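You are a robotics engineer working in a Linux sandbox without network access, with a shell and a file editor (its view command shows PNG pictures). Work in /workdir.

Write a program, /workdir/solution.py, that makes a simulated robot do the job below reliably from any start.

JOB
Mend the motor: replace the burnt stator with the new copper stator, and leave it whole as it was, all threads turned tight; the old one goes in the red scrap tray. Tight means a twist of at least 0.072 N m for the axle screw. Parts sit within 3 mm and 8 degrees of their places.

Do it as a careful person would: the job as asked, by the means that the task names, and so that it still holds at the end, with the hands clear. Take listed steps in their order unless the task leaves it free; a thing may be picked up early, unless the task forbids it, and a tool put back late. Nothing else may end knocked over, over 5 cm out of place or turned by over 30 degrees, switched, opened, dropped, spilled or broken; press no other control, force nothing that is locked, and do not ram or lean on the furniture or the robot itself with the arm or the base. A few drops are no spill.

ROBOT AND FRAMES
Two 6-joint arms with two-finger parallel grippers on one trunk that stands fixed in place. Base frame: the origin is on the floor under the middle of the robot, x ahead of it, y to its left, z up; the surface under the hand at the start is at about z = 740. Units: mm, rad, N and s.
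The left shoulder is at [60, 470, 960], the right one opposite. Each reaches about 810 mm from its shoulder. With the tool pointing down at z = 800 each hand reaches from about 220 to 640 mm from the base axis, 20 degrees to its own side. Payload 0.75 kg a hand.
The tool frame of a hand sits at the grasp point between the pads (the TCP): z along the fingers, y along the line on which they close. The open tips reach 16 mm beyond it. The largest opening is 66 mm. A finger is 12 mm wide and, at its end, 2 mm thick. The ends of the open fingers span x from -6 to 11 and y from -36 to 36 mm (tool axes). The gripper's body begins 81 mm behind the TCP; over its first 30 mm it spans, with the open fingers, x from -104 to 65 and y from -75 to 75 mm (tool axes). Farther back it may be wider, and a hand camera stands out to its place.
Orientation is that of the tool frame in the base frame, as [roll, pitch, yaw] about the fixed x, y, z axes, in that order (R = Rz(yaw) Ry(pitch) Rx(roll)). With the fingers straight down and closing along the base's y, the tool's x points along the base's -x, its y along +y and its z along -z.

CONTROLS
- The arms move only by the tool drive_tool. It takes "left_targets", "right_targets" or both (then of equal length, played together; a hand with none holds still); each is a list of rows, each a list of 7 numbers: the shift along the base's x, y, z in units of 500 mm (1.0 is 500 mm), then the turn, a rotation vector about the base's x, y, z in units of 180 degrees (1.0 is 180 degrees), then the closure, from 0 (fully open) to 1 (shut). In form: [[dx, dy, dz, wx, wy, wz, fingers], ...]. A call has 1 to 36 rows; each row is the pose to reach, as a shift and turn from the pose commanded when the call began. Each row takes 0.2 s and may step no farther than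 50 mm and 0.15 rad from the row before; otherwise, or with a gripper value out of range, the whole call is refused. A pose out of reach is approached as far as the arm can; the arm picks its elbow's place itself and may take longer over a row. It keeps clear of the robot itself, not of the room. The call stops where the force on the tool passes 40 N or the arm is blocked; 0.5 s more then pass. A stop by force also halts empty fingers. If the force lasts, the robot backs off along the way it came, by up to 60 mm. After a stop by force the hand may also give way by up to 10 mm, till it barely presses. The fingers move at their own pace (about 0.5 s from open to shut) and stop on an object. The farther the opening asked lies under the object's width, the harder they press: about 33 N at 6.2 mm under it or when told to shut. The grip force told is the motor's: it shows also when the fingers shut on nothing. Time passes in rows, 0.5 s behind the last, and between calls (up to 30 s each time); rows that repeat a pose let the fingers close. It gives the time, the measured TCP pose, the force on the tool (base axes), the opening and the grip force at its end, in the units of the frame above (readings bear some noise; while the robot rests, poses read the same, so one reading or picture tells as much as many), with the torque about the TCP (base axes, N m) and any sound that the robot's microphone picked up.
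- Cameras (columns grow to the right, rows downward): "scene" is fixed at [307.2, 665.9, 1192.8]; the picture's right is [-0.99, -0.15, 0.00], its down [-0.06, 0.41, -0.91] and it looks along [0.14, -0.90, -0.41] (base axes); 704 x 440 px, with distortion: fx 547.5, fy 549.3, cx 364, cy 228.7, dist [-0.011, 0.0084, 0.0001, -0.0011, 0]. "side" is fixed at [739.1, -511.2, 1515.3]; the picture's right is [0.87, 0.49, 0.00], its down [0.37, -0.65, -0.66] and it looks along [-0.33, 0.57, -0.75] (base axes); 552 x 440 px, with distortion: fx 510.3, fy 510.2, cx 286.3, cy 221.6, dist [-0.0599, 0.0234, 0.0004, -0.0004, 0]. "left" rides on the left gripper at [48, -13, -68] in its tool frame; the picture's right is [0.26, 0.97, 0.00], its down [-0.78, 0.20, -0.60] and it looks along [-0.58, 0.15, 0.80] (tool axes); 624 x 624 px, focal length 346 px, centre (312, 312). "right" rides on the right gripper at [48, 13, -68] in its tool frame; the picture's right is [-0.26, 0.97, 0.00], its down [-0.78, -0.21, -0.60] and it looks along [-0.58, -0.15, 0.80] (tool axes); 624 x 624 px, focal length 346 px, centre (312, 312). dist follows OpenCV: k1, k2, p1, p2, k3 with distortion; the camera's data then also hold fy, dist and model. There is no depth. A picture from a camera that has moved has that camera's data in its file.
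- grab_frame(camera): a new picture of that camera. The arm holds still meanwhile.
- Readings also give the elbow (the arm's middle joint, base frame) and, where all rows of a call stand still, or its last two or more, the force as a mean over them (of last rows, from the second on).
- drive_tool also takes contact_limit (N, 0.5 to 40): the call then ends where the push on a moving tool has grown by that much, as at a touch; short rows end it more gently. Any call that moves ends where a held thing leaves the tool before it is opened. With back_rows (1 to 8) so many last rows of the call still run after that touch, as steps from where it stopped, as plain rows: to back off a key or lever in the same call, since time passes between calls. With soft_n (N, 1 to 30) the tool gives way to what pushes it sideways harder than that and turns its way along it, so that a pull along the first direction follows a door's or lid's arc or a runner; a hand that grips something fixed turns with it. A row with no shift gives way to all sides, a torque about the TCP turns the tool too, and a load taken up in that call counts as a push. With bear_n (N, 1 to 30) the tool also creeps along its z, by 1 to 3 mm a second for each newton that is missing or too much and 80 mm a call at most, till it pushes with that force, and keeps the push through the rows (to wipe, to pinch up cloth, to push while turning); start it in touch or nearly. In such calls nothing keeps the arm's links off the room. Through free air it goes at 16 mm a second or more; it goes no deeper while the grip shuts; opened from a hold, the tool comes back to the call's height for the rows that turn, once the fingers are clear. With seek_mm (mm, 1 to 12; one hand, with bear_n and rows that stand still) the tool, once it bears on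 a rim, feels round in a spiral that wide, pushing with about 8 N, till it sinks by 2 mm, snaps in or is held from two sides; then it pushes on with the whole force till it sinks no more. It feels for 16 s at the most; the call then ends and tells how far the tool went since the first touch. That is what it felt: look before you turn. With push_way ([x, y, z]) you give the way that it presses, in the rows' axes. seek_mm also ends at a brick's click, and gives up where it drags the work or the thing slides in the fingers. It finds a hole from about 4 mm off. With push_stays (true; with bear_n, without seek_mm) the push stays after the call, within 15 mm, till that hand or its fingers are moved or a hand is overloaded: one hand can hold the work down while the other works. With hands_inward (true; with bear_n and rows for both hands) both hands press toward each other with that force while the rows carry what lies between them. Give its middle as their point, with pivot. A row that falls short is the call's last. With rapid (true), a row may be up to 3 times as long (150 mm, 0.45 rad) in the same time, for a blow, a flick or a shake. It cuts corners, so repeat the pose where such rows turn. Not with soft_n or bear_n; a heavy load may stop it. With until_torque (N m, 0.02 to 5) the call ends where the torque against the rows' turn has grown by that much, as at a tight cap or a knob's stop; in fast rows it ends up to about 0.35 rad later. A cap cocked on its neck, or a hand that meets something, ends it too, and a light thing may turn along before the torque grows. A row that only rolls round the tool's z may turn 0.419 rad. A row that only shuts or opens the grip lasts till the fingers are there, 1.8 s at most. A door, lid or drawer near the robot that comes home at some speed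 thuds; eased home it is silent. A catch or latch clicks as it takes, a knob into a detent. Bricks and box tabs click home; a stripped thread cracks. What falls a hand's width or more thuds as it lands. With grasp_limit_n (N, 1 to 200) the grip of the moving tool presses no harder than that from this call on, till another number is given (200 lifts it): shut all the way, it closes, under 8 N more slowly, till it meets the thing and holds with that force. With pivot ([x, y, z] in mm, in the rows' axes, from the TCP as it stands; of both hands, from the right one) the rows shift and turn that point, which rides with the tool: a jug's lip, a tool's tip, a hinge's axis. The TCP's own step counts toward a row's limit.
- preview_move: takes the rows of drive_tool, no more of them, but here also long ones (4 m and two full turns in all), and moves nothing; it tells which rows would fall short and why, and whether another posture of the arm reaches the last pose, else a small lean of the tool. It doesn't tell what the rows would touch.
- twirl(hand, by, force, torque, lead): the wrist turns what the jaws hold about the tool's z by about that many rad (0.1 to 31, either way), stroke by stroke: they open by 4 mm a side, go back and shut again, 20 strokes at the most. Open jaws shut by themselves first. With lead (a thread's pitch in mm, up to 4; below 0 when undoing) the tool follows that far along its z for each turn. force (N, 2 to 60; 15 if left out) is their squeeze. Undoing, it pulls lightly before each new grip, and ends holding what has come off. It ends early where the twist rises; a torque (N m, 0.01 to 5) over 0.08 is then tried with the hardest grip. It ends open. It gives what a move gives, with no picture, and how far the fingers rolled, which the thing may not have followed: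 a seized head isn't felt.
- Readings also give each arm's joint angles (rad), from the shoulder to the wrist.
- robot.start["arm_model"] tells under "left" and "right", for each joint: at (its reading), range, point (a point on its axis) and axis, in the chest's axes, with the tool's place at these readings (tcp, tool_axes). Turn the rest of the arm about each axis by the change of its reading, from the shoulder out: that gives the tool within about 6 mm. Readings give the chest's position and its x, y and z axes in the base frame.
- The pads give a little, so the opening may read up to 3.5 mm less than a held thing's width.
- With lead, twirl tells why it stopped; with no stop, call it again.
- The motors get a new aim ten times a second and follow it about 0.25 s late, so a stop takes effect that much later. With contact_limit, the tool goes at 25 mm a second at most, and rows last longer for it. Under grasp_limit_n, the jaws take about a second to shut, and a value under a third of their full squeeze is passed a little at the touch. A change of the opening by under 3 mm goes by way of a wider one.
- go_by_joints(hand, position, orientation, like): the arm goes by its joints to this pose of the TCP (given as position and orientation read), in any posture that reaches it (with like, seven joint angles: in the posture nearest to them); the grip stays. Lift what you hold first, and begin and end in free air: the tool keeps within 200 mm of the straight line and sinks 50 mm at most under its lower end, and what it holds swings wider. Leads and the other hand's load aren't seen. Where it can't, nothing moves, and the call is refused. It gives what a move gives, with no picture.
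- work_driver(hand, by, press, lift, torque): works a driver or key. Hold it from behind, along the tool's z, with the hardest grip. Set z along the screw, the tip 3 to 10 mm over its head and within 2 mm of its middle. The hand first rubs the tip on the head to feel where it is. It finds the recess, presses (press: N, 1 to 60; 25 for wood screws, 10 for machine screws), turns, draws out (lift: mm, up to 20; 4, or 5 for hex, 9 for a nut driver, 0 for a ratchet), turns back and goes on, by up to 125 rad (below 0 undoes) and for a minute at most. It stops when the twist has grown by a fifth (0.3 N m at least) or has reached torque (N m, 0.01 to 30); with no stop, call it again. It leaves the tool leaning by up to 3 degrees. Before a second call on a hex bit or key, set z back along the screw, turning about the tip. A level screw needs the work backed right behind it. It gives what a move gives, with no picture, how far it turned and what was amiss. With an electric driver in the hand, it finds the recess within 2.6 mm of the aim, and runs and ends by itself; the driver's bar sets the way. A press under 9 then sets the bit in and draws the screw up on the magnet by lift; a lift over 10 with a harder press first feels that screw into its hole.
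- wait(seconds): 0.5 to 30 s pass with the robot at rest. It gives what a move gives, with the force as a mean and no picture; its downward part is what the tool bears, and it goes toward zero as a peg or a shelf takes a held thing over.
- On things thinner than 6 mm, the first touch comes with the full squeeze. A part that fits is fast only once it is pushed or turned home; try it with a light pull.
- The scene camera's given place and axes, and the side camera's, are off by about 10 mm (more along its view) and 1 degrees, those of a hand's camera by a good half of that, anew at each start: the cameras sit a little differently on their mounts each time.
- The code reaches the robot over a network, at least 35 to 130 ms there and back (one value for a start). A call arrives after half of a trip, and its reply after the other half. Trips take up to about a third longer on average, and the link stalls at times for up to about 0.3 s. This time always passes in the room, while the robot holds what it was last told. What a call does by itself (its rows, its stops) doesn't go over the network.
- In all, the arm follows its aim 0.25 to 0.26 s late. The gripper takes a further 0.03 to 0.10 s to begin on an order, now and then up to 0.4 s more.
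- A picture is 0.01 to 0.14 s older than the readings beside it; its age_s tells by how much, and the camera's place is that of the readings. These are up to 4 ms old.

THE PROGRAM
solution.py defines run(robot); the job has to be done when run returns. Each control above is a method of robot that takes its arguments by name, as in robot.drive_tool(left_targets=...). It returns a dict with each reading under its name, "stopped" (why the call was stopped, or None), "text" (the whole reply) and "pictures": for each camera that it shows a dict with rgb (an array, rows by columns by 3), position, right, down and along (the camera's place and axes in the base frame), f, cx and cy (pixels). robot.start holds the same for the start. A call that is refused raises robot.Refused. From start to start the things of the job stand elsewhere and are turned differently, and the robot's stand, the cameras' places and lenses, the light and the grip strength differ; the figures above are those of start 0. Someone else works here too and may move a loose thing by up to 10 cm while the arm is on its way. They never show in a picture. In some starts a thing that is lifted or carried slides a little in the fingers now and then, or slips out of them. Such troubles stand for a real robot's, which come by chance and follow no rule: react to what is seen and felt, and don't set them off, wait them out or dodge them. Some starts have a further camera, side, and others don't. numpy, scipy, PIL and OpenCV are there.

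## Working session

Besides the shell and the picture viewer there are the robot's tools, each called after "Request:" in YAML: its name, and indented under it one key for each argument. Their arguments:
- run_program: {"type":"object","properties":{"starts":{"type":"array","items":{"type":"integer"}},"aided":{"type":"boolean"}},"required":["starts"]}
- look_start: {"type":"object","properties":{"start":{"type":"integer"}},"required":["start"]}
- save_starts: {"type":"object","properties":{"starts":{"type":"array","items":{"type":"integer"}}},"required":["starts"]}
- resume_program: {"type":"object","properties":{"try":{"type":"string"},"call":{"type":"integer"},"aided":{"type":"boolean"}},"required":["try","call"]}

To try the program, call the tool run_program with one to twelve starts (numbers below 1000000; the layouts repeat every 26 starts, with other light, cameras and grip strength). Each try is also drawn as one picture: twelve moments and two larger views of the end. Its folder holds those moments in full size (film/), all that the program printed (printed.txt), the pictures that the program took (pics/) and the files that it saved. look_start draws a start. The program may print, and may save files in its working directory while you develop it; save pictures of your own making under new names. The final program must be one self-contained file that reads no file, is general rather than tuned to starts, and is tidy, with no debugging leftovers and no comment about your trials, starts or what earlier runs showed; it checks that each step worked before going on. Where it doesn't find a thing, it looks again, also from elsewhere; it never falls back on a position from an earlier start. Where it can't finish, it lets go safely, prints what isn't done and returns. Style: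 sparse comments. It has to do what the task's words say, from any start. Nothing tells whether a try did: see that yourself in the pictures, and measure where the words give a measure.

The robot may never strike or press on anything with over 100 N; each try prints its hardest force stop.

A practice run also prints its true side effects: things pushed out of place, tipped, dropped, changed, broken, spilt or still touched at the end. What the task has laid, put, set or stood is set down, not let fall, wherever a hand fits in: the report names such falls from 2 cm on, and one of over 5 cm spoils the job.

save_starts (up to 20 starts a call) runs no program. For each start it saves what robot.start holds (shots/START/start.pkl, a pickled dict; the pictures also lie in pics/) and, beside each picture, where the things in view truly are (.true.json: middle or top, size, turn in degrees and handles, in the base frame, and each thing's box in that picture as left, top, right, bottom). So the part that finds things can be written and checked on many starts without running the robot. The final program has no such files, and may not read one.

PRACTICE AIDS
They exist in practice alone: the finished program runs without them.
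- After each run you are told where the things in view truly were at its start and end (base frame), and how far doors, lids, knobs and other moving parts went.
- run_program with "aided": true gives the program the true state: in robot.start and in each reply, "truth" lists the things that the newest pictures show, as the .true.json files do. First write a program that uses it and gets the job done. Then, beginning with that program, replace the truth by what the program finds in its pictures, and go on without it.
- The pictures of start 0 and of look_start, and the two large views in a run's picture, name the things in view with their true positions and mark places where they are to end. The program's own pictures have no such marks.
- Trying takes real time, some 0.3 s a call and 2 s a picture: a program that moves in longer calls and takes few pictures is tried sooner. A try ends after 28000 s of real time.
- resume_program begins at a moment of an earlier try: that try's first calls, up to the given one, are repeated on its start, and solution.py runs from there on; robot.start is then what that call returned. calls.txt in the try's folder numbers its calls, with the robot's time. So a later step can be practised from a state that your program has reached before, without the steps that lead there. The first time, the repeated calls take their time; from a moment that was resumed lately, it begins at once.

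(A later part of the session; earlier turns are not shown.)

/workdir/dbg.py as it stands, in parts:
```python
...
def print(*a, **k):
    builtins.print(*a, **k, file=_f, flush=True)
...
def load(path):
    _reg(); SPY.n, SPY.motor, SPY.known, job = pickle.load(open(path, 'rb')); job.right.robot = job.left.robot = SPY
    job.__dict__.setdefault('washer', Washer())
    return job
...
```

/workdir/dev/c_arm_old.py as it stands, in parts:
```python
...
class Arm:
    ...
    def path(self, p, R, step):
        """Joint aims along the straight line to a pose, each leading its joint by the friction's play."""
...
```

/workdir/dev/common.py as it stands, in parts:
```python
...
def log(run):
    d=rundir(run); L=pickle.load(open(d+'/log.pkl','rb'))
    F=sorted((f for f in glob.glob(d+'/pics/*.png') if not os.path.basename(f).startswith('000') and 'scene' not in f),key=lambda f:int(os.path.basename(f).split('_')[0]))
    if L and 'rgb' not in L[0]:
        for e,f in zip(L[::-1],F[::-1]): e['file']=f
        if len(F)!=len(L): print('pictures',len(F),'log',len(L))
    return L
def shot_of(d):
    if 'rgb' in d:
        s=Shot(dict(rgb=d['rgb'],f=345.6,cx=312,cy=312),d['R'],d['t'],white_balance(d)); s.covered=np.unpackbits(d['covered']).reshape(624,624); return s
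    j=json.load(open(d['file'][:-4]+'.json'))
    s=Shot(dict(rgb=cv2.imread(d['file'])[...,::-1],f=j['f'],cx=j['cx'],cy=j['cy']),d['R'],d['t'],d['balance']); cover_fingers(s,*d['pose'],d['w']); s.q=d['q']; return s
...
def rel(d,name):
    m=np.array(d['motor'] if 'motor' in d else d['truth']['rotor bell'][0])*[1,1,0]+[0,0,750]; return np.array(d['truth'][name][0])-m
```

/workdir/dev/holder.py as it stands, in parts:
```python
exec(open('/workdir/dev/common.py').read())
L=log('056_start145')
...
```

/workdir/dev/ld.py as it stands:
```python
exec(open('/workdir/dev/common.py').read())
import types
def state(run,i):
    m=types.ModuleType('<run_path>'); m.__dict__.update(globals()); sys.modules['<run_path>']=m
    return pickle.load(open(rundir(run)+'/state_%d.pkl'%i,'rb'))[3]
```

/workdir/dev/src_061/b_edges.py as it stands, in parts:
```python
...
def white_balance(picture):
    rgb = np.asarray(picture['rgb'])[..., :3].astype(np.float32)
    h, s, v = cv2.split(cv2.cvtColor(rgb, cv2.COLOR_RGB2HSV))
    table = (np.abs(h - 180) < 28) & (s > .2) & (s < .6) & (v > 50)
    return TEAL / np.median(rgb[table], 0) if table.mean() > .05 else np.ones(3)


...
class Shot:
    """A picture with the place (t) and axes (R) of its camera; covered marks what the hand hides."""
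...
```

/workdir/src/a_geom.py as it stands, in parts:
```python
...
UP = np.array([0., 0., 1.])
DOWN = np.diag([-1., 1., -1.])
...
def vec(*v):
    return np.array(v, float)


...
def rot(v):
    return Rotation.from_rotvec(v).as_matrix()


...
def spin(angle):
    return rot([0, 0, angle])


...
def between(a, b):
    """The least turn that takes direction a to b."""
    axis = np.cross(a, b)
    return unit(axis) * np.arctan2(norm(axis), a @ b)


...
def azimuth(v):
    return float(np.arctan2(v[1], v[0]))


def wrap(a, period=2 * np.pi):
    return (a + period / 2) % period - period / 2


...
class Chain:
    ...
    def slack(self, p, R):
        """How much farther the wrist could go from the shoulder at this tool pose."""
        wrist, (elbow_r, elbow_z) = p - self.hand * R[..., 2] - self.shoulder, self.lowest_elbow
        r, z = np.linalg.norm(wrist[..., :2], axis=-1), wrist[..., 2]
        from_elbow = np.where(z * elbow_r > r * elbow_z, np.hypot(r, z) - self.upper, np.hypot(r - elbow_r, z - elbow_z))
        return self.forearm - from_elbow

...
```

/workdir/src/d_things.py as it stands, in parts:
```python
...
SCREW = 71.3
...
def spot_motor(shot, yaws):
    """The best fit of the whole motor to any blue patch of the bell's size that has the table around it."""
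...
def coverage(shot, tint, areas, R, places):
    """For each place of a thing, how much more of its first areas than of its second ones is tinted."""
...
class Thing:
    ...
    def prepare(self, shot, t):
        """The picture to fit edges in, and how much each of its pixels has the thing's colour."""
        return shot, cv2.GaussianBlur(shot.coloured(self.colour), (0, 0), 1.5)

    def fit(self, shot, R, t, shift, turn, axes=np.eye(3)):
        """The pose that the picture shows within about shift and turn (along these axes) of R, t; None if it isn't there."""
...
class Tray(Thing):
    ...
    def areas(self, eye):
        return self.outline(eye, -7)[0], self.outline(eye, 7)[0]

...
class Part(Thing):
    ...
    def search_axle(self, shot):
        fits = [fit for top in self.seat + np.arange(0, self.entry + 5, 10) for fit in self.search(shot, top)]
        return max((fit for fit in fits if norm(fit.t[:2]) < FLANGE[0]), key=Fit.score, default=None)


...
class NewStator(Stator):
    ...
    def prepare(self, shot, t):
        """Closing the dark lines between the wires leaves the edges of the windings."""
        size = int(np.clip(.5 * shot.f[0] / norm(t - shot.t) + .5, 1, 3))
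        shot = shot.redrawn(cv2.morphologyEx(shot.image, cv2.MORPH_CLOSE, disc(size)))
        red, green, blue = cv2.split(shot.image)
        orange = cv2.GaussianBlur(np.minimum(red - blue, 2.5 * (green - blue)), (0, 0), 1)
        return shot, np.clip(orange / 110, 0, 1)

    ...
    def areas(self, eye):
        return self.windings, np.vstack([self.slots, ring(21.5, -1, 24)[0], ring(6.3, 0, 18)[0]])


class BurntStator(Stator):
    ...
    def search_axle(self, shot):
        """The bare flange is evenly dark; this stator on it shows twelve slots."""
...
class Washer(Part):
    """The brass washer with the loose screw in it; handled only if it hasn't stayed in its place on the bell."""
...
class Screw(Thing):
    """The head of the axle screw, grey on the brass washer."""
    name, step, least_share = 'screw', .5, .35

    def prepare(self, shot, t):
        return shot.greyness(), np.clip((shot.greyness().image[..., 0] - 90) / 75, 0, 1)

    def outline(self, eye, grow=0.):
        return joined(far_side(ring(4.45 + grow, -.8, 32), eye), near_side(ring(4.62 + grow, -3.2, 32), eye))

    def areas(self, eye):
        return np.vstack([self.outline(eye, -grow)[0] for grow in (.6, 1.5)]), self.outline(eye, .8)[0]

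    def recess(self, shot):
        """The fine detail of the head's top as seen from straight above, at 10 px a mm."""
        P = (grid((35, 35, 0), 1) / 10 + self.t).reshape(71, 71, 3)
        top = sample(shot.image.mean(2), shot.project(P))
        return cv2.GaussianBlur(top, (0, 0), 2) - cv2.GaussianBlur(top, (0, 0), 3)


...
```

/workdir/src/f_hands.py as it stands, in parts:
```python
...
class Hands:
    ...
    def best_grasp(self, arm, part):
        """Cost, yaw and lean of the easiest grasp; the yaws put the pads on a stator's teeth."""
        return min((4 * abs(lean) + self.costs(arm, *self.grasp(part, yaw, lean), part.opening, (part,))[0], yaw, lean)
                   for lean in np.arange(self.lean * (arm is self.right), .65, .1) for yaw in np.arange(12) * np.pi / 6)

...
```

```bash
cd /workdir; cat > dev/n1.py <<'EOF'
exec(open('/workdir/dev/common.py').read())
import re
sc=Screw()
def scores(shots):
    H=[(0,0,np.eye(3),np.outer(np.arange(SCREW-1,SCREW+10.1,.7),UP))]
    for a in np.arange(24)*np.pi/12:
        u=spin(a)[:,0]
        for tl in (.2,.3,.38,.46):
            R=rot(tl*np.cross(UP,u)); H.append((a,tl,R,19.3*R[:,2]-u+np.outer((59,60,61),UP)))
    tints=[sc.prepare(s,None)[1] for s in shots]
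    out=[]
    for a,tl,R,P in H:
        c=sum(coverage(s,t,sc.areas((s.t-P[1])@R),R,P) for s,t in zip(shots,tints))/len(shots)
        out.append((c.max(),a,tl,P[c.argmax()]))
    return out[0],max(out[1:],key=lambda o:o[0])
ims=[]
for f in sorted(glob.glob('/workdir/runs/0[4-6]*/out.txt')):
    run=f.split('/')[-2]; t=open(f).read(); i=t.find('STEP 9')
    if i<0 or 'STEP 8' not in t or not os.path.exists(f[:-7]+'log.pkl') or not os.path.isdir(f[:-7]+'pics'): continue
    L=log(run); k=[j for j,e in enumerate(L) if e['tag']=='tighten']
    if not k or 'file' not in L[k[0]]: continue
    d=L[k[0]]; 
    if 'axle screw' not in d['truth']: tr=''
    else:
        c=rel(d,'axle screw'); tr='%s t%d dir %4.0f'%(c,d['truth']['axle screw'][2],np.degrees(azimuth(c@d['site'][0])))
    s1,s0=shot_of(d),shot_of(L[k[0]-1])
    line=run.ljust(13)
    for shots in ([s1],[s0],[s0,s1]):
        up,le=scores(shots); line+=' | %.2f z%.0f  %.2f %4.0f %.2f%s'%(up[0],up[3][2],le[0],np.degrees(wrap(le[1])),le[2],'*' if le[0]>up[0] else ' ')
    print(line,tr)
EOF
python3 dev/n1.py
```

```text
040_start12   | 0.34 z76  0.70 -105 0.38* | 0.32 z70  0.78 -105 0.30* | 0.22 z72  0.66 -105 0.38* [ 0. -2. 70.] t19 dir  -90
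040_start16   | 0.28 z73  0.73 -150 0.38* | 0.47 z71  0.98 -150 0.38* | 0.34 z71  0.86 -150 0.38* [-2. -1. 70.] t21 dir -154
040_start3    | 0.93 z77  0.79   15 0.20  | 0.90 z75  0.94 -165 0.20* | 0.85 z77  0.55 -180 0.20  [ 0.  0. 66.] t0 dir    0
040_start4    | 0.27 z75  0.71  165 0.38* | 0.19 z70  0.94  165 0.38* | 0.18 z79  0.81  165 0.38* [-2.  1. 70.] t20 dir  153
040_start7    | 0.26 z79  0.74 -135 0.30* | 0.31 z70  0.85 -135 0.30* | 0.26 z70  0.64 -135 0.38* [-1. -1. 70.] t19 dir -136
040_start8    | 0.92 z76  0.91  -15 0.20  | 0.90 z75  0.86 -165 0.20  | 0.90 z75  0.53  -15 0.20  [ 0.  0. 66.] t0 dir    0
040_start9    | 0.85 z76  0.91    0 0.20* | 0.89 z77  0.68 -165 0.20  | 0.83 z77  0.54    0 0.20  [ 0.  0. 66.] t0 dir    0
041_start10   | 0.92 z76  0.94   15 0.20* | 0.91 z76  0.82 -165 0.20  | 0.92 z76  0.56   15 0.20  [ 0.  0. 66.] t0 dir    0
041_start11   | 0.89 z77  0.75  -15 0.20  | 0.88 z77  0.55 -180 0.20  | 0.89 z77  0.46  -15 0.20  [ 0.  0. 66.] t0 dir    0
041_start13   | 0.29 z72  0.54 -150 0.30* | 0.32 z71  0.85 -135 0.30* | 0.30 z71  0.61 -150 0.30* [-2. -1. 70.] t22 dir -153
041_start15   | 0.91 z76  0.92   15 0.20* | 0.78 z75  0.93 -150 0.20* | 0.78 z75  0.55 -150 0.20  [ 0.  0. 66.] t0 dir    0
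041_start17   | 0.85 z75  0.91   15 0.20* | 0.85 z76  0.89 -150 0.20* | 0.85 z76  0.51   15 0.20  [ 0.  0. 66.] t0 dir    0
041_start23   | 0.86 z75  0.90    0 0.20* | 0.82 z75  0.89 -165 0.20* | 0.84 z75  0.53 -165 0.20  [ 0.  0. 66.] t0 dir    0
041_start24   | 0.85 z76  0.93   15 0.20* | 0.78 z76  0.90 -135 0.20* | 0.82 z76  0.50   15 0.20  [ 0.  0. 66.] t0 dir    0
041_start5    | 0.91 z75  0.96   15 0.20* | 0.76 z75  0.80 -165 0.20* | 0.84 z75  0.46   15 0.20  [ 0.  0. 66.] t0 dir    0
044_start20   | 0.84 z76  0.93    0 0.20* | 0.77 z75  0.87 -165 0.20* | 0.76 z75  0.52    0 0.20  [ 0.  0. 66.] t0 dir    0
044_start26   | 0.31 z77  0.70 -135 0.38* | 0.19 z70  0.68 -135 0.38* | 0.21 z78  0.69 -135 0.38* [-1. -2. 70.] t21 dir -117
044_start28   | 0.04 z71  0.23  -90 0.46* | 0.02 z79  0.15  -90 0.46* | 0.03 z79  0.18  -90 0.46* [-1. -8. 70.] t35 dir  -99
044_start30   | 0.37 z77  0.68  120 0.38* | 0.29 z73  0.67   90 0.38* | 0.26 z74  0.49  120 0.38* [-1.  2. 70.] t22 dir  116
044_start33   | 0.09 z75  0.44    0 0.46* | 0.09 z74  0.39 -135 0.46* | 0.08 z75  0.22    0 0.46* [-165.   62.    0.] t18 dir  159
044_start34   | 0.22 z81  0.67 -180 0.30* | 0.17 z70  0.99 -180 0.46* | 0.11 z81  0.72 -180 0.38* [-3.  0. 68.] t22 dir  180
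049_start35   | 0.86 z75  0.93    0 0.20* | 0.87 z75  0.91   15 0.20* | 0.87 z75  0.90   15 0.20* [ 0.  0. 66.] t0 dir    0
049_start36   | 0.86 z76  0.94    0 0.20* | 0.87 z76  0.94    0 0.20* | 0.87 z76  0.94    0 0.20* [ 0.  0. 66.] t0 dir    0
049_start38   | 0.21 z72  0.64   75 0.38* | 0.18 z75  0.61   90 0.30* | 0.19 z75  0.61   90 0.30* [ 1.  2. 70.] t19 dir   63
049_start41   | 0.72 z77  0.74   30 0.20* | 0.72 z77  0.74   30 0.20* | 0.72 z77  0.74   30 0.20* [ 3.  1. 71.] t0 dir   17
050_start104  | 0.95 z75  0.97  -15 0.20* | 0.96 z75  0.87 -180 0.20  | 0.95 z75  0.57  -15 0.20  [ 0.  0. 66.] t0 dir    0
050_start106  | 0.92 z76  0.87   15 0.20  | 0.92 z75  0.94 -150 0.20* | 0.92 z75  0.53 -150 0.20  [ 0.  0. 66.] t0 dir    0
050_start107  | 0.31 z76  0.64 -180 0.38* | 0.38 z71  0.88 -180 0.30* | 0.27 z72  0.68 -180 0.38* [-2.  0. 70.] t18 dir  179
050_start108  | 0.97 z77  0.84    0 0.20  | 0.93 z76  0.89 -165 0.20  | 0.93 z76  0.51 -165 0.20  [ 0.  0. 66.] t0 dir    0
050_start109  | 0.98 z77  0.85    0 0.20  | 0.59 z75  0.87 -180 0.20* | 0.75 z76  0.53 -180 0.20  [ 0.  0. 66.] t0 dir    0
050_start111  | 0.81 z76  0.90   15 0.20* | 0.87 z76  0.92 -165 0.20* | 0.84 z76  0.52 -165 0.20  [ 0.  0. 66.] t0 dir    0
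050_start114  | 0.89 z76  0.94    0 0.20* | 0.86 z75  0.91 -165 0.20* | 0.87 z76  0.52 -165 0.20  [ 0.  0. 66.] t0 dir    0
050_start115  | 0.90 z76  0.96   15 0.20* | 0.68 z72  0.88 -165 0.30* | 0.71 z75  0.49   15 0.20  [ 0.  0. 66.] t0 dir    0
051_start116  | 0.09 z77  0.50   15 0.46* | 0.07 z76  0.52 -165 0.46* | 0.08 z76  0.26 -165 0.46* [-61.  18.  -3.] t109 dir  163
051_start117  | 0.93 z77  0.83   15 0.20  | 0.87 z77  0.81 -165 0.20  | 0.90 z77  0.49   15 0.20  [ 0.  0. 66.] t0 dir    0
051_start118  | 0.09 z80  0.41  -90 0.46* | -0.09 z79  0.29 -105 0.46* | -0.01 z80  0.32  -90 0.46* [ 0. -4. 67.] t32 dir  -91
051_start119  | 0.89 z76  0.87   30 0.20  | 0.71 z75  0.84 -150 0.20* | 0.75 z76  0.48   30 0.20  [ 0.  0. 66.] t0 dir    0
051_start121  | 0.35 z81  0.63 -135 0.38* | 0.09 z70  0.89 -135 0.46* | 0.17 z81  0.72 -135 0.46* [-2. -2. 68.] t25 dir -135
051_start123  | 0.11 z77  0.31  150 0.20* | 0.03 z74  0.16 -165 0.46* | 0.04 z74  0.18 -165 0.46* [-7. -1. 70.] t33 dir -172
052_start124  | 0.97 z75  0.97    0 0.20* | 0.91 z76  0.91 -165 0.20  | 0.91 z76  0.55    0 0.20  [ 0.  0. 66.] t0 dir    0
052_start125  | 0.29 z71  0.66 -165 0.38* | 0.33 z71  0.88 -165 0.30* | 0.31 z71  0.66 -165 0.38* [-2.  0. 70.] t22 dir  179
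052_start126  | 0.96 z77  0.95    0 0.20  | 0.81 z76  0.94 -180 0.20* | 0.88 z76  0.55 -180 0.20  [ 0.  0. 66.] t0 dir    0
052_start127  | 0.31 z75  0.68   90 0.30* | 0.25 z72  0.66   75 0.38* | 0.24 z75  0.58   90 0.30* [ 0.  2. 70.] t19 dir   90
052_start128  | 0.28 z75  0.60 -135 0.46* | 0.41 z72  0.88 -120 0.30* | 0.31 z72  0.69 -120 0.38* [-1. -2. 70.] t21 dir -116
052_start129  | 0.87 z77  0.87  -15 0.20* | 0.91 z76  0.86 -165 0.20  | 0.87 z77  0.51  -15 0.20  [ 0.  0. 66.] t0 dir    0
052_start130  | 0.90 z76  0.91    0 0.20* | 0.87 z77  0.63 -165 0.20  | 0.85 z77  0.53  -15 0.20  [ 0.  0. 66.] t0 dir    0
052_start131  | 0.92 z77  0.89    0 0.20  | 0.97 z75  0.88 -165 0.20  | 0.91 z77  0.50    0 0.20  [ 0.  0. 66.] t0 dir    0
055_start11   | 0.93 z77  0.88    0 0.20  | 0.89 z76  0.68 -180 0.20  | 0.90 z76  0.52    0 0.20  [ 0.  0. 66.] t0 dir    0
055_start132  | 0.26 z77  0.67 -105 0.46* | 0.25 z71  0.73  -90 0.30* | 0.18 z77  0.60  -90 0.38* [ 0. -2. 70.] t21 dir  -92
055_start133  | 0.91 z76  0.90   15 0.20  | 0.86 z76  0.87 -180 0.20* | 0.88 z76  0.50   15 0.20  [ 0.  0. 66.] t0 dir    0
055_start136  | 0.91 z75  0.95   15 0.20* | 0.90 z75  0.93 -165 0.20* | 0.90 z75  0.53   15 0.20  [ 0.  0. 66.] t0 dir    0
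055_start137  | 0.92 z75  0.93   15 0.20* | 0.93 z76  0.93 -165 0.20  | 0.92 z75  0.53 -165 0.20  [ 0.  0. 66.] t0 dir    0
055_start140  | 0.87 z75  0.93   15 0.20* | 0.78 z75  0.90 -150 0.20* | 0.82 z75  0.51   15 0.20  [ 0.  0. 66.] t0 dir    0
055_start141  | 0.84 z77  0.88   15 0.20* | 0.87 z76  0.91 -165 0.20* | 0.85 z76  0.52 -165 0.20  [ 0.  0. 66.] t0 dir    0
055_start144  | 0.92 z77  0.88   15 0.20  | 0.92 z77  0.89 -165 0.20  | 0.92 z77  0.51   15 0.20  [ 0.  0. 66.] t0 dir    0
056_start138  | 0.92 z75  0.94    0 0.20* | 0.90 z75  0.88 -165 0.20  | 0.88 z75  0.51    0 0.20  [ 0.  0. 66.] t0 dir    0
056_start142  | 0.93 z77  0.76   15 0.20  | 0.93 z73  0.96 -180 0.20* | 0.70 z76  0.54 -180 0.20  [ 0.  0. 66.] t0 dir    0
056_start143  | 0.84 z75  0.94    0 0.20* | 0.83 z75  0.92 -180 0.20* | 0.83 z75  0.54    0 0.20  [ 0.  0. 66.] t0 dir    0
056_start146  | 0.94 z76  0.96    0 0.20* | 0.92 z76  0.95 -165 0.20* | 0.93 z76  0.55    0 0.20  [ 0.  0. 66.] t0 dir    0
056_start147  | 0.87 z76  0.96    0 0.20* | 0.90 z77  0.85 -165 0.20  | 0.87 z76  0.55    0 0.20  [ 0.  0. 66.] t0 dir    0
056_start148  | 0.81 z76  0.85    0 0.20* | 0.69 z75  0.78 -165 0.20* | 0.75 z76  0.47    0 0.20  [ 0.  0. 66.] t0 dir    0
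056_start149  | 0.30 z76  0.58 -180 0.46* | 0.27 z70  0.72  165 0.38* | 0.22 z77  0.56  165 0.38* [-2.  0. 70.] t18 dir  180
058_start145  | 0.91 z76  0.96   15 0.20* | 0.81 z75  0.85 -135 0.20* | 0.85 z75  0.52   15 0.20  [ 0.  0. 66.] t0 dir    0
058_start157  | 0.89 z76  0.90   15 0.20* | 0.91 z75  0.92 -165 0.20* | 0.90 z75  0.52 -165 0.20  [ 0.  0. 66.] t0 dir    0
058_start161  | 0.89 z75  0.96   30 0.20* | 0.77 z75  0.84 -165 0.20* | 0.83 z75  0.49   30 0.20  [ 0.  0. 66.] t0 dir    0
058_start167  | 0.27 z79  0.48 -180 0.30* | 0.41 z71  0.86  165 0.30* | 0.30 z71  0.62 -180 0.30* [-2.  0. 70.] t19 dir  179
058_start168  | 0.82 z77  0.85   30 0.20* | 0.96 z75  0.97 -180 0.20* | 0.83 z76  0.56 -180 0.20  [ 0.  0. 66.] t0 dir    0
058_start171  | 0.76 z76  0.87   30 0.20* | 0.51 z75  0.75 -135 0.30* | 0.63 z75  0.47   30 0.20  [ 0.  0. 66.] t0 dir    0
061_start162  | 0.85 z75  0.86   15 0.20* | 0.86 z76  0.85 -165 0.20  | 0.84 z76  0.48 -150 0.20  [ 0.  0. 66.] t0 dir    0
061_start170  | 0.93 z75  0.97   15 0.20* | 0.87 z75  0.91 -165 0.20* | 0.90 z75  0.52   15 0.20  [ 0.  0. 66.] t0 dir    0
061_start173  | 0.86 z76  0.96   15 0.20* | 0.84 z75  0.89 -165 0.20* | 0.84 z75  0.54   15 0.20  [ 0.  0. 66.] t0 dir    0
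061_start175  | 0.24 z73  0.61 -165 0.38* | 0.30 z70  0.97 -165 0.38* | 0.25 z70  0.74 -165 0.38* [-2. -1. 70.] t23 dir -154
061_start177  | 0.29 z75  0.65 -135 0.30* | 0.64 z70  0.96 -135 0.30* | 0.42 z71  0.79 -135 0.30* [-1. -1. 70.] t20 dir -136
061_start179  | 0.85 z76  0.94   15 0.20* | 0.82 z75  0.89 -165 0.20* | 0.83 z75  0.52   15 0.20  [ 0.  0. 66.] t0 dir    0
061_start185  | 0.96 z76  0.86   15 0.20  | 0.99 z75  0.95 -165 0.20  | 0.94 z75  0.54 -165 0.20  [ 0.  0. 66.] t0 dir    0
061_start192  | 0.95 z76  0.92    0 0.20  | 0.90 z76  0.70 -180 0.20  | 0.93 z76  0.53    0 0.20  [ 0.  0. 66.] t0 dir    0
```

```bash
cd /workdir; cat > dev/n2.py <<'EOF'
exec(open('/workdir/dev/ld.py').read())
for run in ('061_start192','061_start162','061_start170','061_start173','061_start175','061_start177','061_start179','061_start185','052_start128'):
    job=state(run,9); w=job.washer; arm=job.right
    out=[]
    for a in np.arange(0,6.2,np.pi/4):
        u=spin(a)[:,0]; w.R=rot(.25*np.cross(UP,u)); w.t=7.5*u+68.8*UP
        c=job.best_grasp(arm,w); out.append('%.1f/%.1f'%(c[0],c[2]))
    print(run,'lean %.2f'%job.lean,'slack %.0f'%arm.slack(90*UP,DOWN),*out)
EOF
python3 dev/n2.py
```

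```text
061_start192 lean 0.00 slack 53 1.2/0.1 1.3/0.1 1.0/0.0 1.1/0.0 0.8/0.0 0.8/0.0 0.9/0.0 1.1/0.0
061_start162 lean 0.09 slack 15 2.0/0.3 2.1/0.3 2.1/0.2 1.5/0.1 1.1/0.1 1.2/0.1 1.3/0.1 1.6/0.1
061_start170 lean 0.00 slack 48 1.2/0.1 1.6/0.2 1.3/0.1 1.1/0.0 0.8/0.0 0.8/0.0 0.9/0.0 1.1/0.0
061_start173 lean 0.00 slack 50 1.2/0.1 1.4/0.1 1.1/0.0 1.1/0.0 0.8/0.0 0.8/0.0 0.9/0.0 1.1/0.0
061_start175 lean 0.00 slack 46 1.2/0.1 1.6/0.2 1.3/0.1 1.1/0.0 0.8/0.0 0.8/0.0 0.9/0.0 1.1/0.0
061_start177 lean 0.00 slack 42 1.3/0.1 1.6/0.2 1.3/0.1 1.1/0.0 0.9/0.0 0.8/0.0 0.8/0.0 1.1/0.0
061_start179 lean 0.10 slack 13 2.0/0.3 2.1/0.3 2.1/0.2 1.5/0.1 1.1/0.1 1.2/0.1 1.3/0.1 1.6/0.1
061_start185 lean 0.00 slack 121 0.8/0.0 0.8/0.0 0.9/0.0 1.1/0.0 0.8/0.0 0.8/0.0 0.9/0.0 1.1/0.0Traceback (most recent call last):
  File "/workdir/dev/n2.py", line 7, in <module>
    c=job.best_grasp(arm,w); out.append('%.1f/%.1f'%(c[0],c[2]))
  File "/workdir/src/f_hands.py", line 171, in best_grasp
    return min((4 * abs(lean) + self.costs(arm, *self.grasp(part, yaw, lean), part.opening, (part,))[0], yaw, lean)
               for lean in np.arange(self.lean * (arm is self.right), .65, .1) for yaw in np.arange(12) * np.pi / 6)
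  File "/workdir/src/f_hands.py", line 171, in <genexpr>
    return min((4 * abs(lean) + self.costs(arm, *self.grasp(part, yaw, lean), part.opening, (part,))[0], yaw, lean)
                                ~~~~~~~~~~^^^^^^^^^^^^^^^^^^^^^^^^^^^^^^^^^^^^^^^^^^^^^^^^^^^^^^^^^^
  File "/workdir/src/f_hands.py", line 154, in costs
    bend, roll = arm.chain.wrist(*arm.from_site(p, R))
                 ~~~~~~~~~~~~~~~^^^^^^^^^^^^^^^^^^^^^^
  File "/workdir/src/a_geom.py", line 127, in wrist
    cos = np.clip((self.forearm ** 2 + far ** 2 - self.upper ** 2) / (2 * self.forearm * far), -1, 1)
                                                  ^^^^^^^^^^
AttributeError: 'Chain' object has no attribute 'upper'
```

```bash
cd /workdir; cat > dev/n3.py <<'EOF'
exec(open('/workdir/dev/common.py').read())
d='/workdir/runs/062_start210/pics/'
def pic(n):
    j=json.load(open(d+n+'.json')); j['rgb']=cv2.imread(d+n+'.png')[...,::-1]; return j
bal=white_balance(pic('000_right'))
S={}
for n in ('343','350','362','368','370','373','379'):
    s=Shot(pic(n+'_right'),balance=bal); s.t=s.t-[466,-50,750]
    f=spot_motor(s,np.arange(-.6,.7,.1))
    if not f: print(n,'none'); continue
    s.t=(s.t-f.t)@f.R; s.R=f.R.T@s.R; S[n]=s
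    w=Washer()
    print(n,'motor',f.t,'%.2f'%f.share,'cam',s.t)
    g=w.search_axle(s)
    if g: print('   search_axle',g.t,np.degrees(between(UP,g.R[:,2])),'m%.2f s%.2f'%(g.match,g.share))
    for t in ([0,0,67],[-6,-4,69]):
        g=w.fit(s,np.eye(3),vec(*t),(14,14,9),w.doubt)
        if g: print('   fit',g.t,np.degrees(between(UP,g.R[:,2])),'m%.2f s%.2f'%(g.match,g.share))
EOF
python3 dev/n3.py; grep -h -A12 "HUNT washer" runs/04[69]*/out.txt runs/047*/out.txt runs/051*/out.txt | grep "fit washer" | cut -c1-170 | head -60
```

```text
343 none
350 none
362 none
368 motor [  2.13  -6.28 -15.4 ] 0.78 cam [-62.2  -41.72 199.46]
   search_axle [-5.84 -4.25 67.77] [  5.37 -12.21   0.  ] m0.96 s1.00
   fit [-5.85 -4.25 67.8 ] [  5.29 -12.2    0.  ] m0.96 s1.00
   fit [-5.9  -4.28 67.92] [  5.14 -11.99   0.  ] m0.96 s1.00
370 motor [  2.17  -6.16 -17.09] 0.81 cam [-74.91 -57.36 212.1 ]
   search_axle [-7.9  -6.14 71.47] [  6.54 -13.63   0.  ] m0.92 s0.96
   fit [-8.19 -6.33 72.08] [  5.93 -12.84   0.  ] m0.92 s0.94
   fit [-8.24 -6.36 72.19] [  5.94 -12.61   0.  ] m0.92 s0.92
373 motor [  5.36   3.22 -14.37] 0.79 cam [-83.98  35.12 213.34]
   search_axle [-6.24 -5.04 67.73] [  8.52 -15.11   0.  ] m0.72 s0.85
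   fit [-4.92 -5.68 65.29] [  4.99 -15.36   0.  ] m0.71 s0.85
   fit [-5.04 -5.62 65.49] [  5.28 -15.39   0.  ] m0.71 s0.85
379 none
      #352 fit washer m0.45 s0.76 n25 [-156.93  -27.7     7.9 ] d [-3.49  2.05  3.9 ] [-48.1   6.7] y-2.6 TRUE [-139.   64.   -1.] y-111 t90 (0)
      #354 fit washer m0.58 s0.46 n22 [-153.93  -30.92   10.51] d [ 3.   -3.21  2.61] [-30.4   5.6] y-1.4 TRUE [-139.   64.   -1.] y-111 t90 (0)
      #356 fit washer NONE [-156.93  -27.7     7.9 ] TRUE [-139.   64.   -1.] y-111 t90 (0)
      #371 fit washer NONE [-152.85  -53.8     4.  ] TRUE [-139.   64.   -1.] y-111 t90 (0)
      #402 fit washer NONE [-165.16  -32.81    4.  ] TRUE [-139.   64.   -1.] y-111 t90 (0)
      #402 fit washer m0.93 s0.73 n35 [-138.67   63.99    0.77] d [ 0.17 -0.8  -3.23] [1.1 8. ] y0.2 TRUE [-139.   64.   -1.] y-111 t90 (0)
      #405 fit washer m0.77 s0.56 n27 [-137.55   64.62   -1.94] d [ 1.12  0.62 -2.71] [23.9 19.8] y4.3 TRUE [-139.   64.   -1.] y-111 t90 (0)
      #407 fit washer m0.63 s0.77 n37 [-132.34   62.08   -8.05] d [ 6.33 -1.91 -8.82] [ 0.9 -7.3] y0.0 TRUE [-139.   64.   -1.] y-111 t90 (0)
      #124 fit washer m0.80 s0.58 n25 [ 83.18 -85.51   2.16] d [ 0.78  0.01 -1.84] [-12.4 -23.2] y2.7 TRUE [ 89. -87.  -6.] y-90 t0 (0)
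      #126 fit washer m0.76 s0.65 n31 [ 82.32 -89.48   7.32] d [-0.87 -3.97  5.17] [-13.  -31.4] y4.0 TRUE [ 89. -87.  -6.] y-90 t0 (0)
      #130 fit washer m0.79 s0.62 n30 [ 84.01 -83.02   4.52] d [0.83 2.49 2.37] [-10.5 -30.8] y3.3 TRUE [ 89. -87.  -6.] y-90 t0 (0)
      #135 fit washer m0.60 s0.52 n25 [ 85.68 -91.32   5.15] d [ 3.36 -1.84 -2.18] [-12.8 -31.2] y3.9 TRUE [ 89. -87.  -6.] y-90 t0 (0)
      #152 fit washer NONE [ 269.97 -138.     67.  ] TRUE [ 96. -83.  -6.] y-99 t0 (0)
      #152 fit washer NONE [ 247.27 -135.8    77.  ] TRUE [ 96. -83.  -6.] y-99 t0 (0)
      #152 fit washer m0.72 s0.94 n45 [ 96.3  -83.4   -3.03] d [ 2.12  0.74 -7.03] [ 2.6 -9. ] y-0.2 TRUE [ 96. -83.  -6.] y-99 t0 (0)
      #154 fit washer m0.74 s1.00 n48 [ 96.16 -83.21  -2.07] d [-0.14  0.19  0.97] [ 0.1 -4.6] y-0.0 TRUE [ 96. -83.  -6.] y-99 t0 (0)
      #157 fit washer m0.63 s0.77 n37 [ 95.8  -83.32  -0.59] d [-0.36 -0.12  1.47] [-0.1 -0.4] y-0.0 TRUE [ 96. -83.  -6.] y-99 t0 (0)
      #267 fit washer m0.70 s0.69 n33 [ 1.48  6.07 70.9 ] d [-3.03 -1.73  3.9 ] [  3.5 -15.4] y-0.5 TRUE [ 4.  8. 64.] y-152 t14 (0)
      #267 fit washer m0.68 s0.62 n30 [-1.58  4.26 75.63] d [ 0.33  0.44 -1.37] [ -4.7 -11.6] y0.5 TRUE [ 4.  8. 64.] y-152 t14 (0)
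      #269 fit washer m0.68 s0.62 n30 [-0.65  5.42 74.4 ] d [-2.13 -0.65  3.5 ] [ -1.9 -13.9] y0.2 TRUE [ 4.  8. 64.] y-152 t14 (0)
      #271 fit washer m0.57 s0.65 n31 [ 1.64  9.8  72.64] d [0.16 3.73 1.74] [-7.9 -2.2] y0.1 TRUE [ 4.  8. 64.] y-152 t14 (0)
      #141 fit washer m0.80 s0.88 n42 [ 5.49 -4.07 69.27] d [ 0.57 -0.61  2.27] [ 6.8 10.6] y0.6 TRUE [ 5. -3. 64.] y-91 t14 (0)
      #141 fit washer m0.69 s0.58 n28 [-2.21 -7.19 78.42] d [-1.28 -0.69  1.42] [ 8.  -4.2] y-0.3 TRUE [ 5. -3. 64.] y-91 t14 (0)
      #143 fit washer m0.75 s0.77 n37 [ 3.77 -5.04 72.61] d [-1.72 -0.97  3.34] [ 3.8 11.1] y0.4 TRUE [ 5. -3. 64.] y-91 t14 (0)
      #145 fit washer m0.76 s0.92 n44 [ 7.31 -4.6  65.34] d [ 1.82 -0.53 -3.93] [4.3 8.6] y0.3 TRUE [ 5. -3. 64.] y-91 t14 (0)
      #224 fit washer m0.86 s1.00 n36 [-103.28   -5.4     2.51] d [-0.19 -0.03 -1.49] [15.9 -0.6] y-0.1 TRUE [-104.   -4.   -6.] y-14 t0 (0)
      #226 fit washer m0.54 s0.71 n34 [-103.88   -3.84   -1.7 ] d [-0.6   1.56 -4.21] [ 2.9 -1.6] y-0.0 TRUE [-104.   -4.   -6.] y-14 t0 (0)
      #228 fit washer m0.77 s0.65 n31 [-112.03   -0.57    8.83] d [-8.75  4.83  6.32] [-32.1 -18. ] y5.1 TRUE [-104.   -4.   -6.] y-14 t0 (0)
      #231 fit washer m0.67 s0.77 n37 [-104.82   -4.46   -0.93] d [-0.94 -0.62  0.78] [-0.  -0.3] y0.0 TRUE [-104.   -4.   -6.] y-14 t0 (0)
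      #307 fit washer m0.47 s0.69 n33 [ 9.08  3.22 67.29] d [1.11 0.13 0.29] [4.7 0.3] y0.0 TRUE [ 8.  4. 64.] y16 t14 (0)
      #307 fit washer m0.65 s0.60 n29 [ 1.26 -0.77 77.43] d [-0.63 -0.36  0.43] [ 2.  -5.6] y-0.1 TRUE [ 8.  4. 64.] y16 t14 (0)
      #309 fit washer m0.74 s0.60 n29 [ 2.52 -0.38 77.53] d [1.26 0.39 0.09] [ 4.  -7.3] y-0.3 TRUE [ 8.  4. 64.] y16 t14 (0)
      #311 fit washer m0.61 s0.62 n30 [ 3.04  5.99 74.8 ] d [ 1.78  6.76 -2.64] [-10.1 -12.5] y1.1 TRUE [ 8.  4. 64.] y16 t14 (0)
      #390 fit washer m0.73 s0.71 n34 [-0.72 -0.73 67.36] d [0.73 0.14 0.36] [-0.2 -1.4] y29.9 TRUE [ 0.  0. 62.] y60 t0 (0)
      #390 fit washer m0.76 s0.56 n27 [-5.9  -2.98 75.58] d [ 0.82  0.95 -1.42] [-7.3 -3.8] y29.8 TRUE [ 0.  0. 62.] y60 t0 (0)
      #392 fit washer m0.77 s0.73 n35 [ 0.55 -0.29 63.97] d [ 1.27  0.45 -3.39] [ 10.9 -11.6] y29.4 TRUE [ 0.  0. 62.] y60 t0 (0)
      #394 fit washer m0.68 s0.77 n37 [ 1.58 -1.08 63.08] d [ 2.3  -0.35 -4.28] [-3.8 -4.5] y30.0 TRUE [ 0.  0. 62.] y60 t0 (0)
      #132 fit washer m0.59 s0.81 n39 [ -16.35 -108.83   -2.92] d [ 2.59 -2.88 -6.92] [-4.6 -4.1] y0.2 TRUE [ -16. -109.   -6.] y-91 t0 (0)
      #134 fit washer m0.60 s0.83 n40 [ -16.39 -108.76   -0.98] d [-0.04  0.07  1.94] [ 0.6 -4.4] y-0.0 TRUE [ -16. -109.   -6.] y-91 t0 (0)
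      #138 fit washer m0.57 s0.81 n39 [ -16.   -109.49   -2.57] d [ 0.35 -0.66  0.35] [-4.1 -4.5] y0.2 TRUE [ -16. -109.   -6.] y-91 t0 (0)
      #143 fit washer m0.65 s0.79 n38 [ -16.6  -109.09    0.27] d [-0.21 -0.33  1.25] [ 0.2 -0. ] y0.0 TRUE [ -16. -109.   -6.] y-91 t0 (0)
      #200 fit washer m0.76 s0.81 n39 [ 6.61 -2.32 68.72] d [ 0.67 -0.83  1.72] [ 4.2 11.7] y0.4 TRUE [ 6. -2. 64.] y-120 t14 (0)
      #200 fit washer m0.77 s0.77 n37 [ 5.79 -2.63 69.84] d [ 6.44  2.26 -7.16] [ 3.3 12.1] y0.4 TRUE [ 6. -2. 64.] y-120 t14 (0)
      #202 fit washer m0.77 s0.77 n37 [ 7.45 -2.03 67.47] d [ 0.84  0.28 -1.24] [ 4.8 11. ] y0.5 TRUE [ 6. -2. 64.] y-120 t14 (0)
      #204 fit washer m0.71 s0.83 n40 [ 7.99 -3.3  65.57] d [ 1.38 -0.98 -3.15] [2.  9.9] y0.2 TRUE [ 6. -2. 64.] y-120 t14 (0)
      #207 fit washer m0.61 s0.67 n32 [ 6.72 -2.83 66.53] d [-1.28  0.46  0.97] [1.9 9.9] y0.2 TRUE [ 6. -2. 64.] y-120 t14 (0)
      #137 fit washer m0.74 s0.81 n39 [ 9.2   1.37 67.16] d [2.2  0.83 0.16] [ 0.3 10.4] y0.0 TRUE [ 8.  1. 64.] y-74 t14 (0)
      #137 fit washer m0.59 s0.58 n28 [ 0.66 -3.86 77.4 ] d [-0.48 -0.43  0.4 ] [ 6.6 -3.6] y-0.2 TRUE [ 8.  1. 64.] y-74 t14 (0)
      #139 fit washer m0.73 s0.81 n39 [ 9.78  1.82 66.91] d [ 0.58  0.45 -0.25] [-0.1  9. ] y0.0 TRUE [ 8.  1. 64.] y-74 t14 (0)
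      #141 fit washer m0.72 s0.83 n40 [10.03  0.37 65.54] d [ 0.83 -1.   -1.61] [-2.1  8.8] y-0.2 TRUE [ 8.  1. 64.] y-74 t14 (0)
      #196 fit washer m0.63 s0.65 n31 [-0.09  0.62 63.86] d [ 2.39  1.76 -3.14] [ 11.9 -15.2] y60.5 TRUE [ 0.  0. 62.] y-28 t0 (0)
      #196 fit washer m0.61 s0.54 n26 [-6.3  -4.2  73.74] d [ 1.5   1.26 -3.26] [  8.6 -12.3] y60.2 TRUE [ 0.  0. 62.] y-28 t0 (0)
      #198 fit washer m0.60 s0.69 n33 [-0.05  0.41 65.57] d [ 0.04 -0.2   1.71] [ 2.7 -2.3] y59.4 TRUE [ 0.  0. 62.] y-28 t0 (0)
      #200 fit washer m0.57 s0.73 n35 [ 1.28 -0.5  62.93] d [ 1.37 -1.12 -0.94] [-3.4 -7.4] y59.4 TRUE [ 0.  0. 62.] y-28 t0 (0)
      #232 fit washer m0.62 s0.62 n30 [-0.19  0.67 63.75] d [ 2.44  1.72 -3.25] [  9.9 -15.6] y-1.7 TRUE [ 0.  0. 62.] y-47 t0 (0)
      #232 fit washer m0.58 s0.52 n25 [-6.94 -3.85 74.88] d [ 1.07  1.64 -2.12] [-4.2 -9.7] y0.0 TRUE [ 0.  0. 62.] y-47 t0 (0)
      #234 fit washer m0.58 s0.71 n34 [-0.45  0.4  65.34] d [-0.26 -0.27  1.59] [ 2.3 -2.7] y-0.3 TRUE [ 0.  0. 62.] y-47 t0 (0)
      #236 fit washer m0.57 s0.73 n35 [ 1.15 -0.72 62.49] d [ 1.33 -1.39 -1.26] [-4.4 -7.3] y-0.0 TRUE [ 0.  0. 62.] y-47 t0 (0)
      #239 fit washer m0.64 s0.75 n36 [-1.29 -0.27 67.77] d [-1.29 -0.27  0.77] [ 0.2 -0.1] y-0.0 TRUE [ 0.  0. 62.] y-47 t0 (0)
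      #272 fit washer m0.86 s1.00 n39 [-102.83   -3.88    0.07] d [-0.62  0.78 -3.93] [7.8 2.3] y0.2 TRUE [-103.   -3.   -6.] y-46 t0 (0)
```

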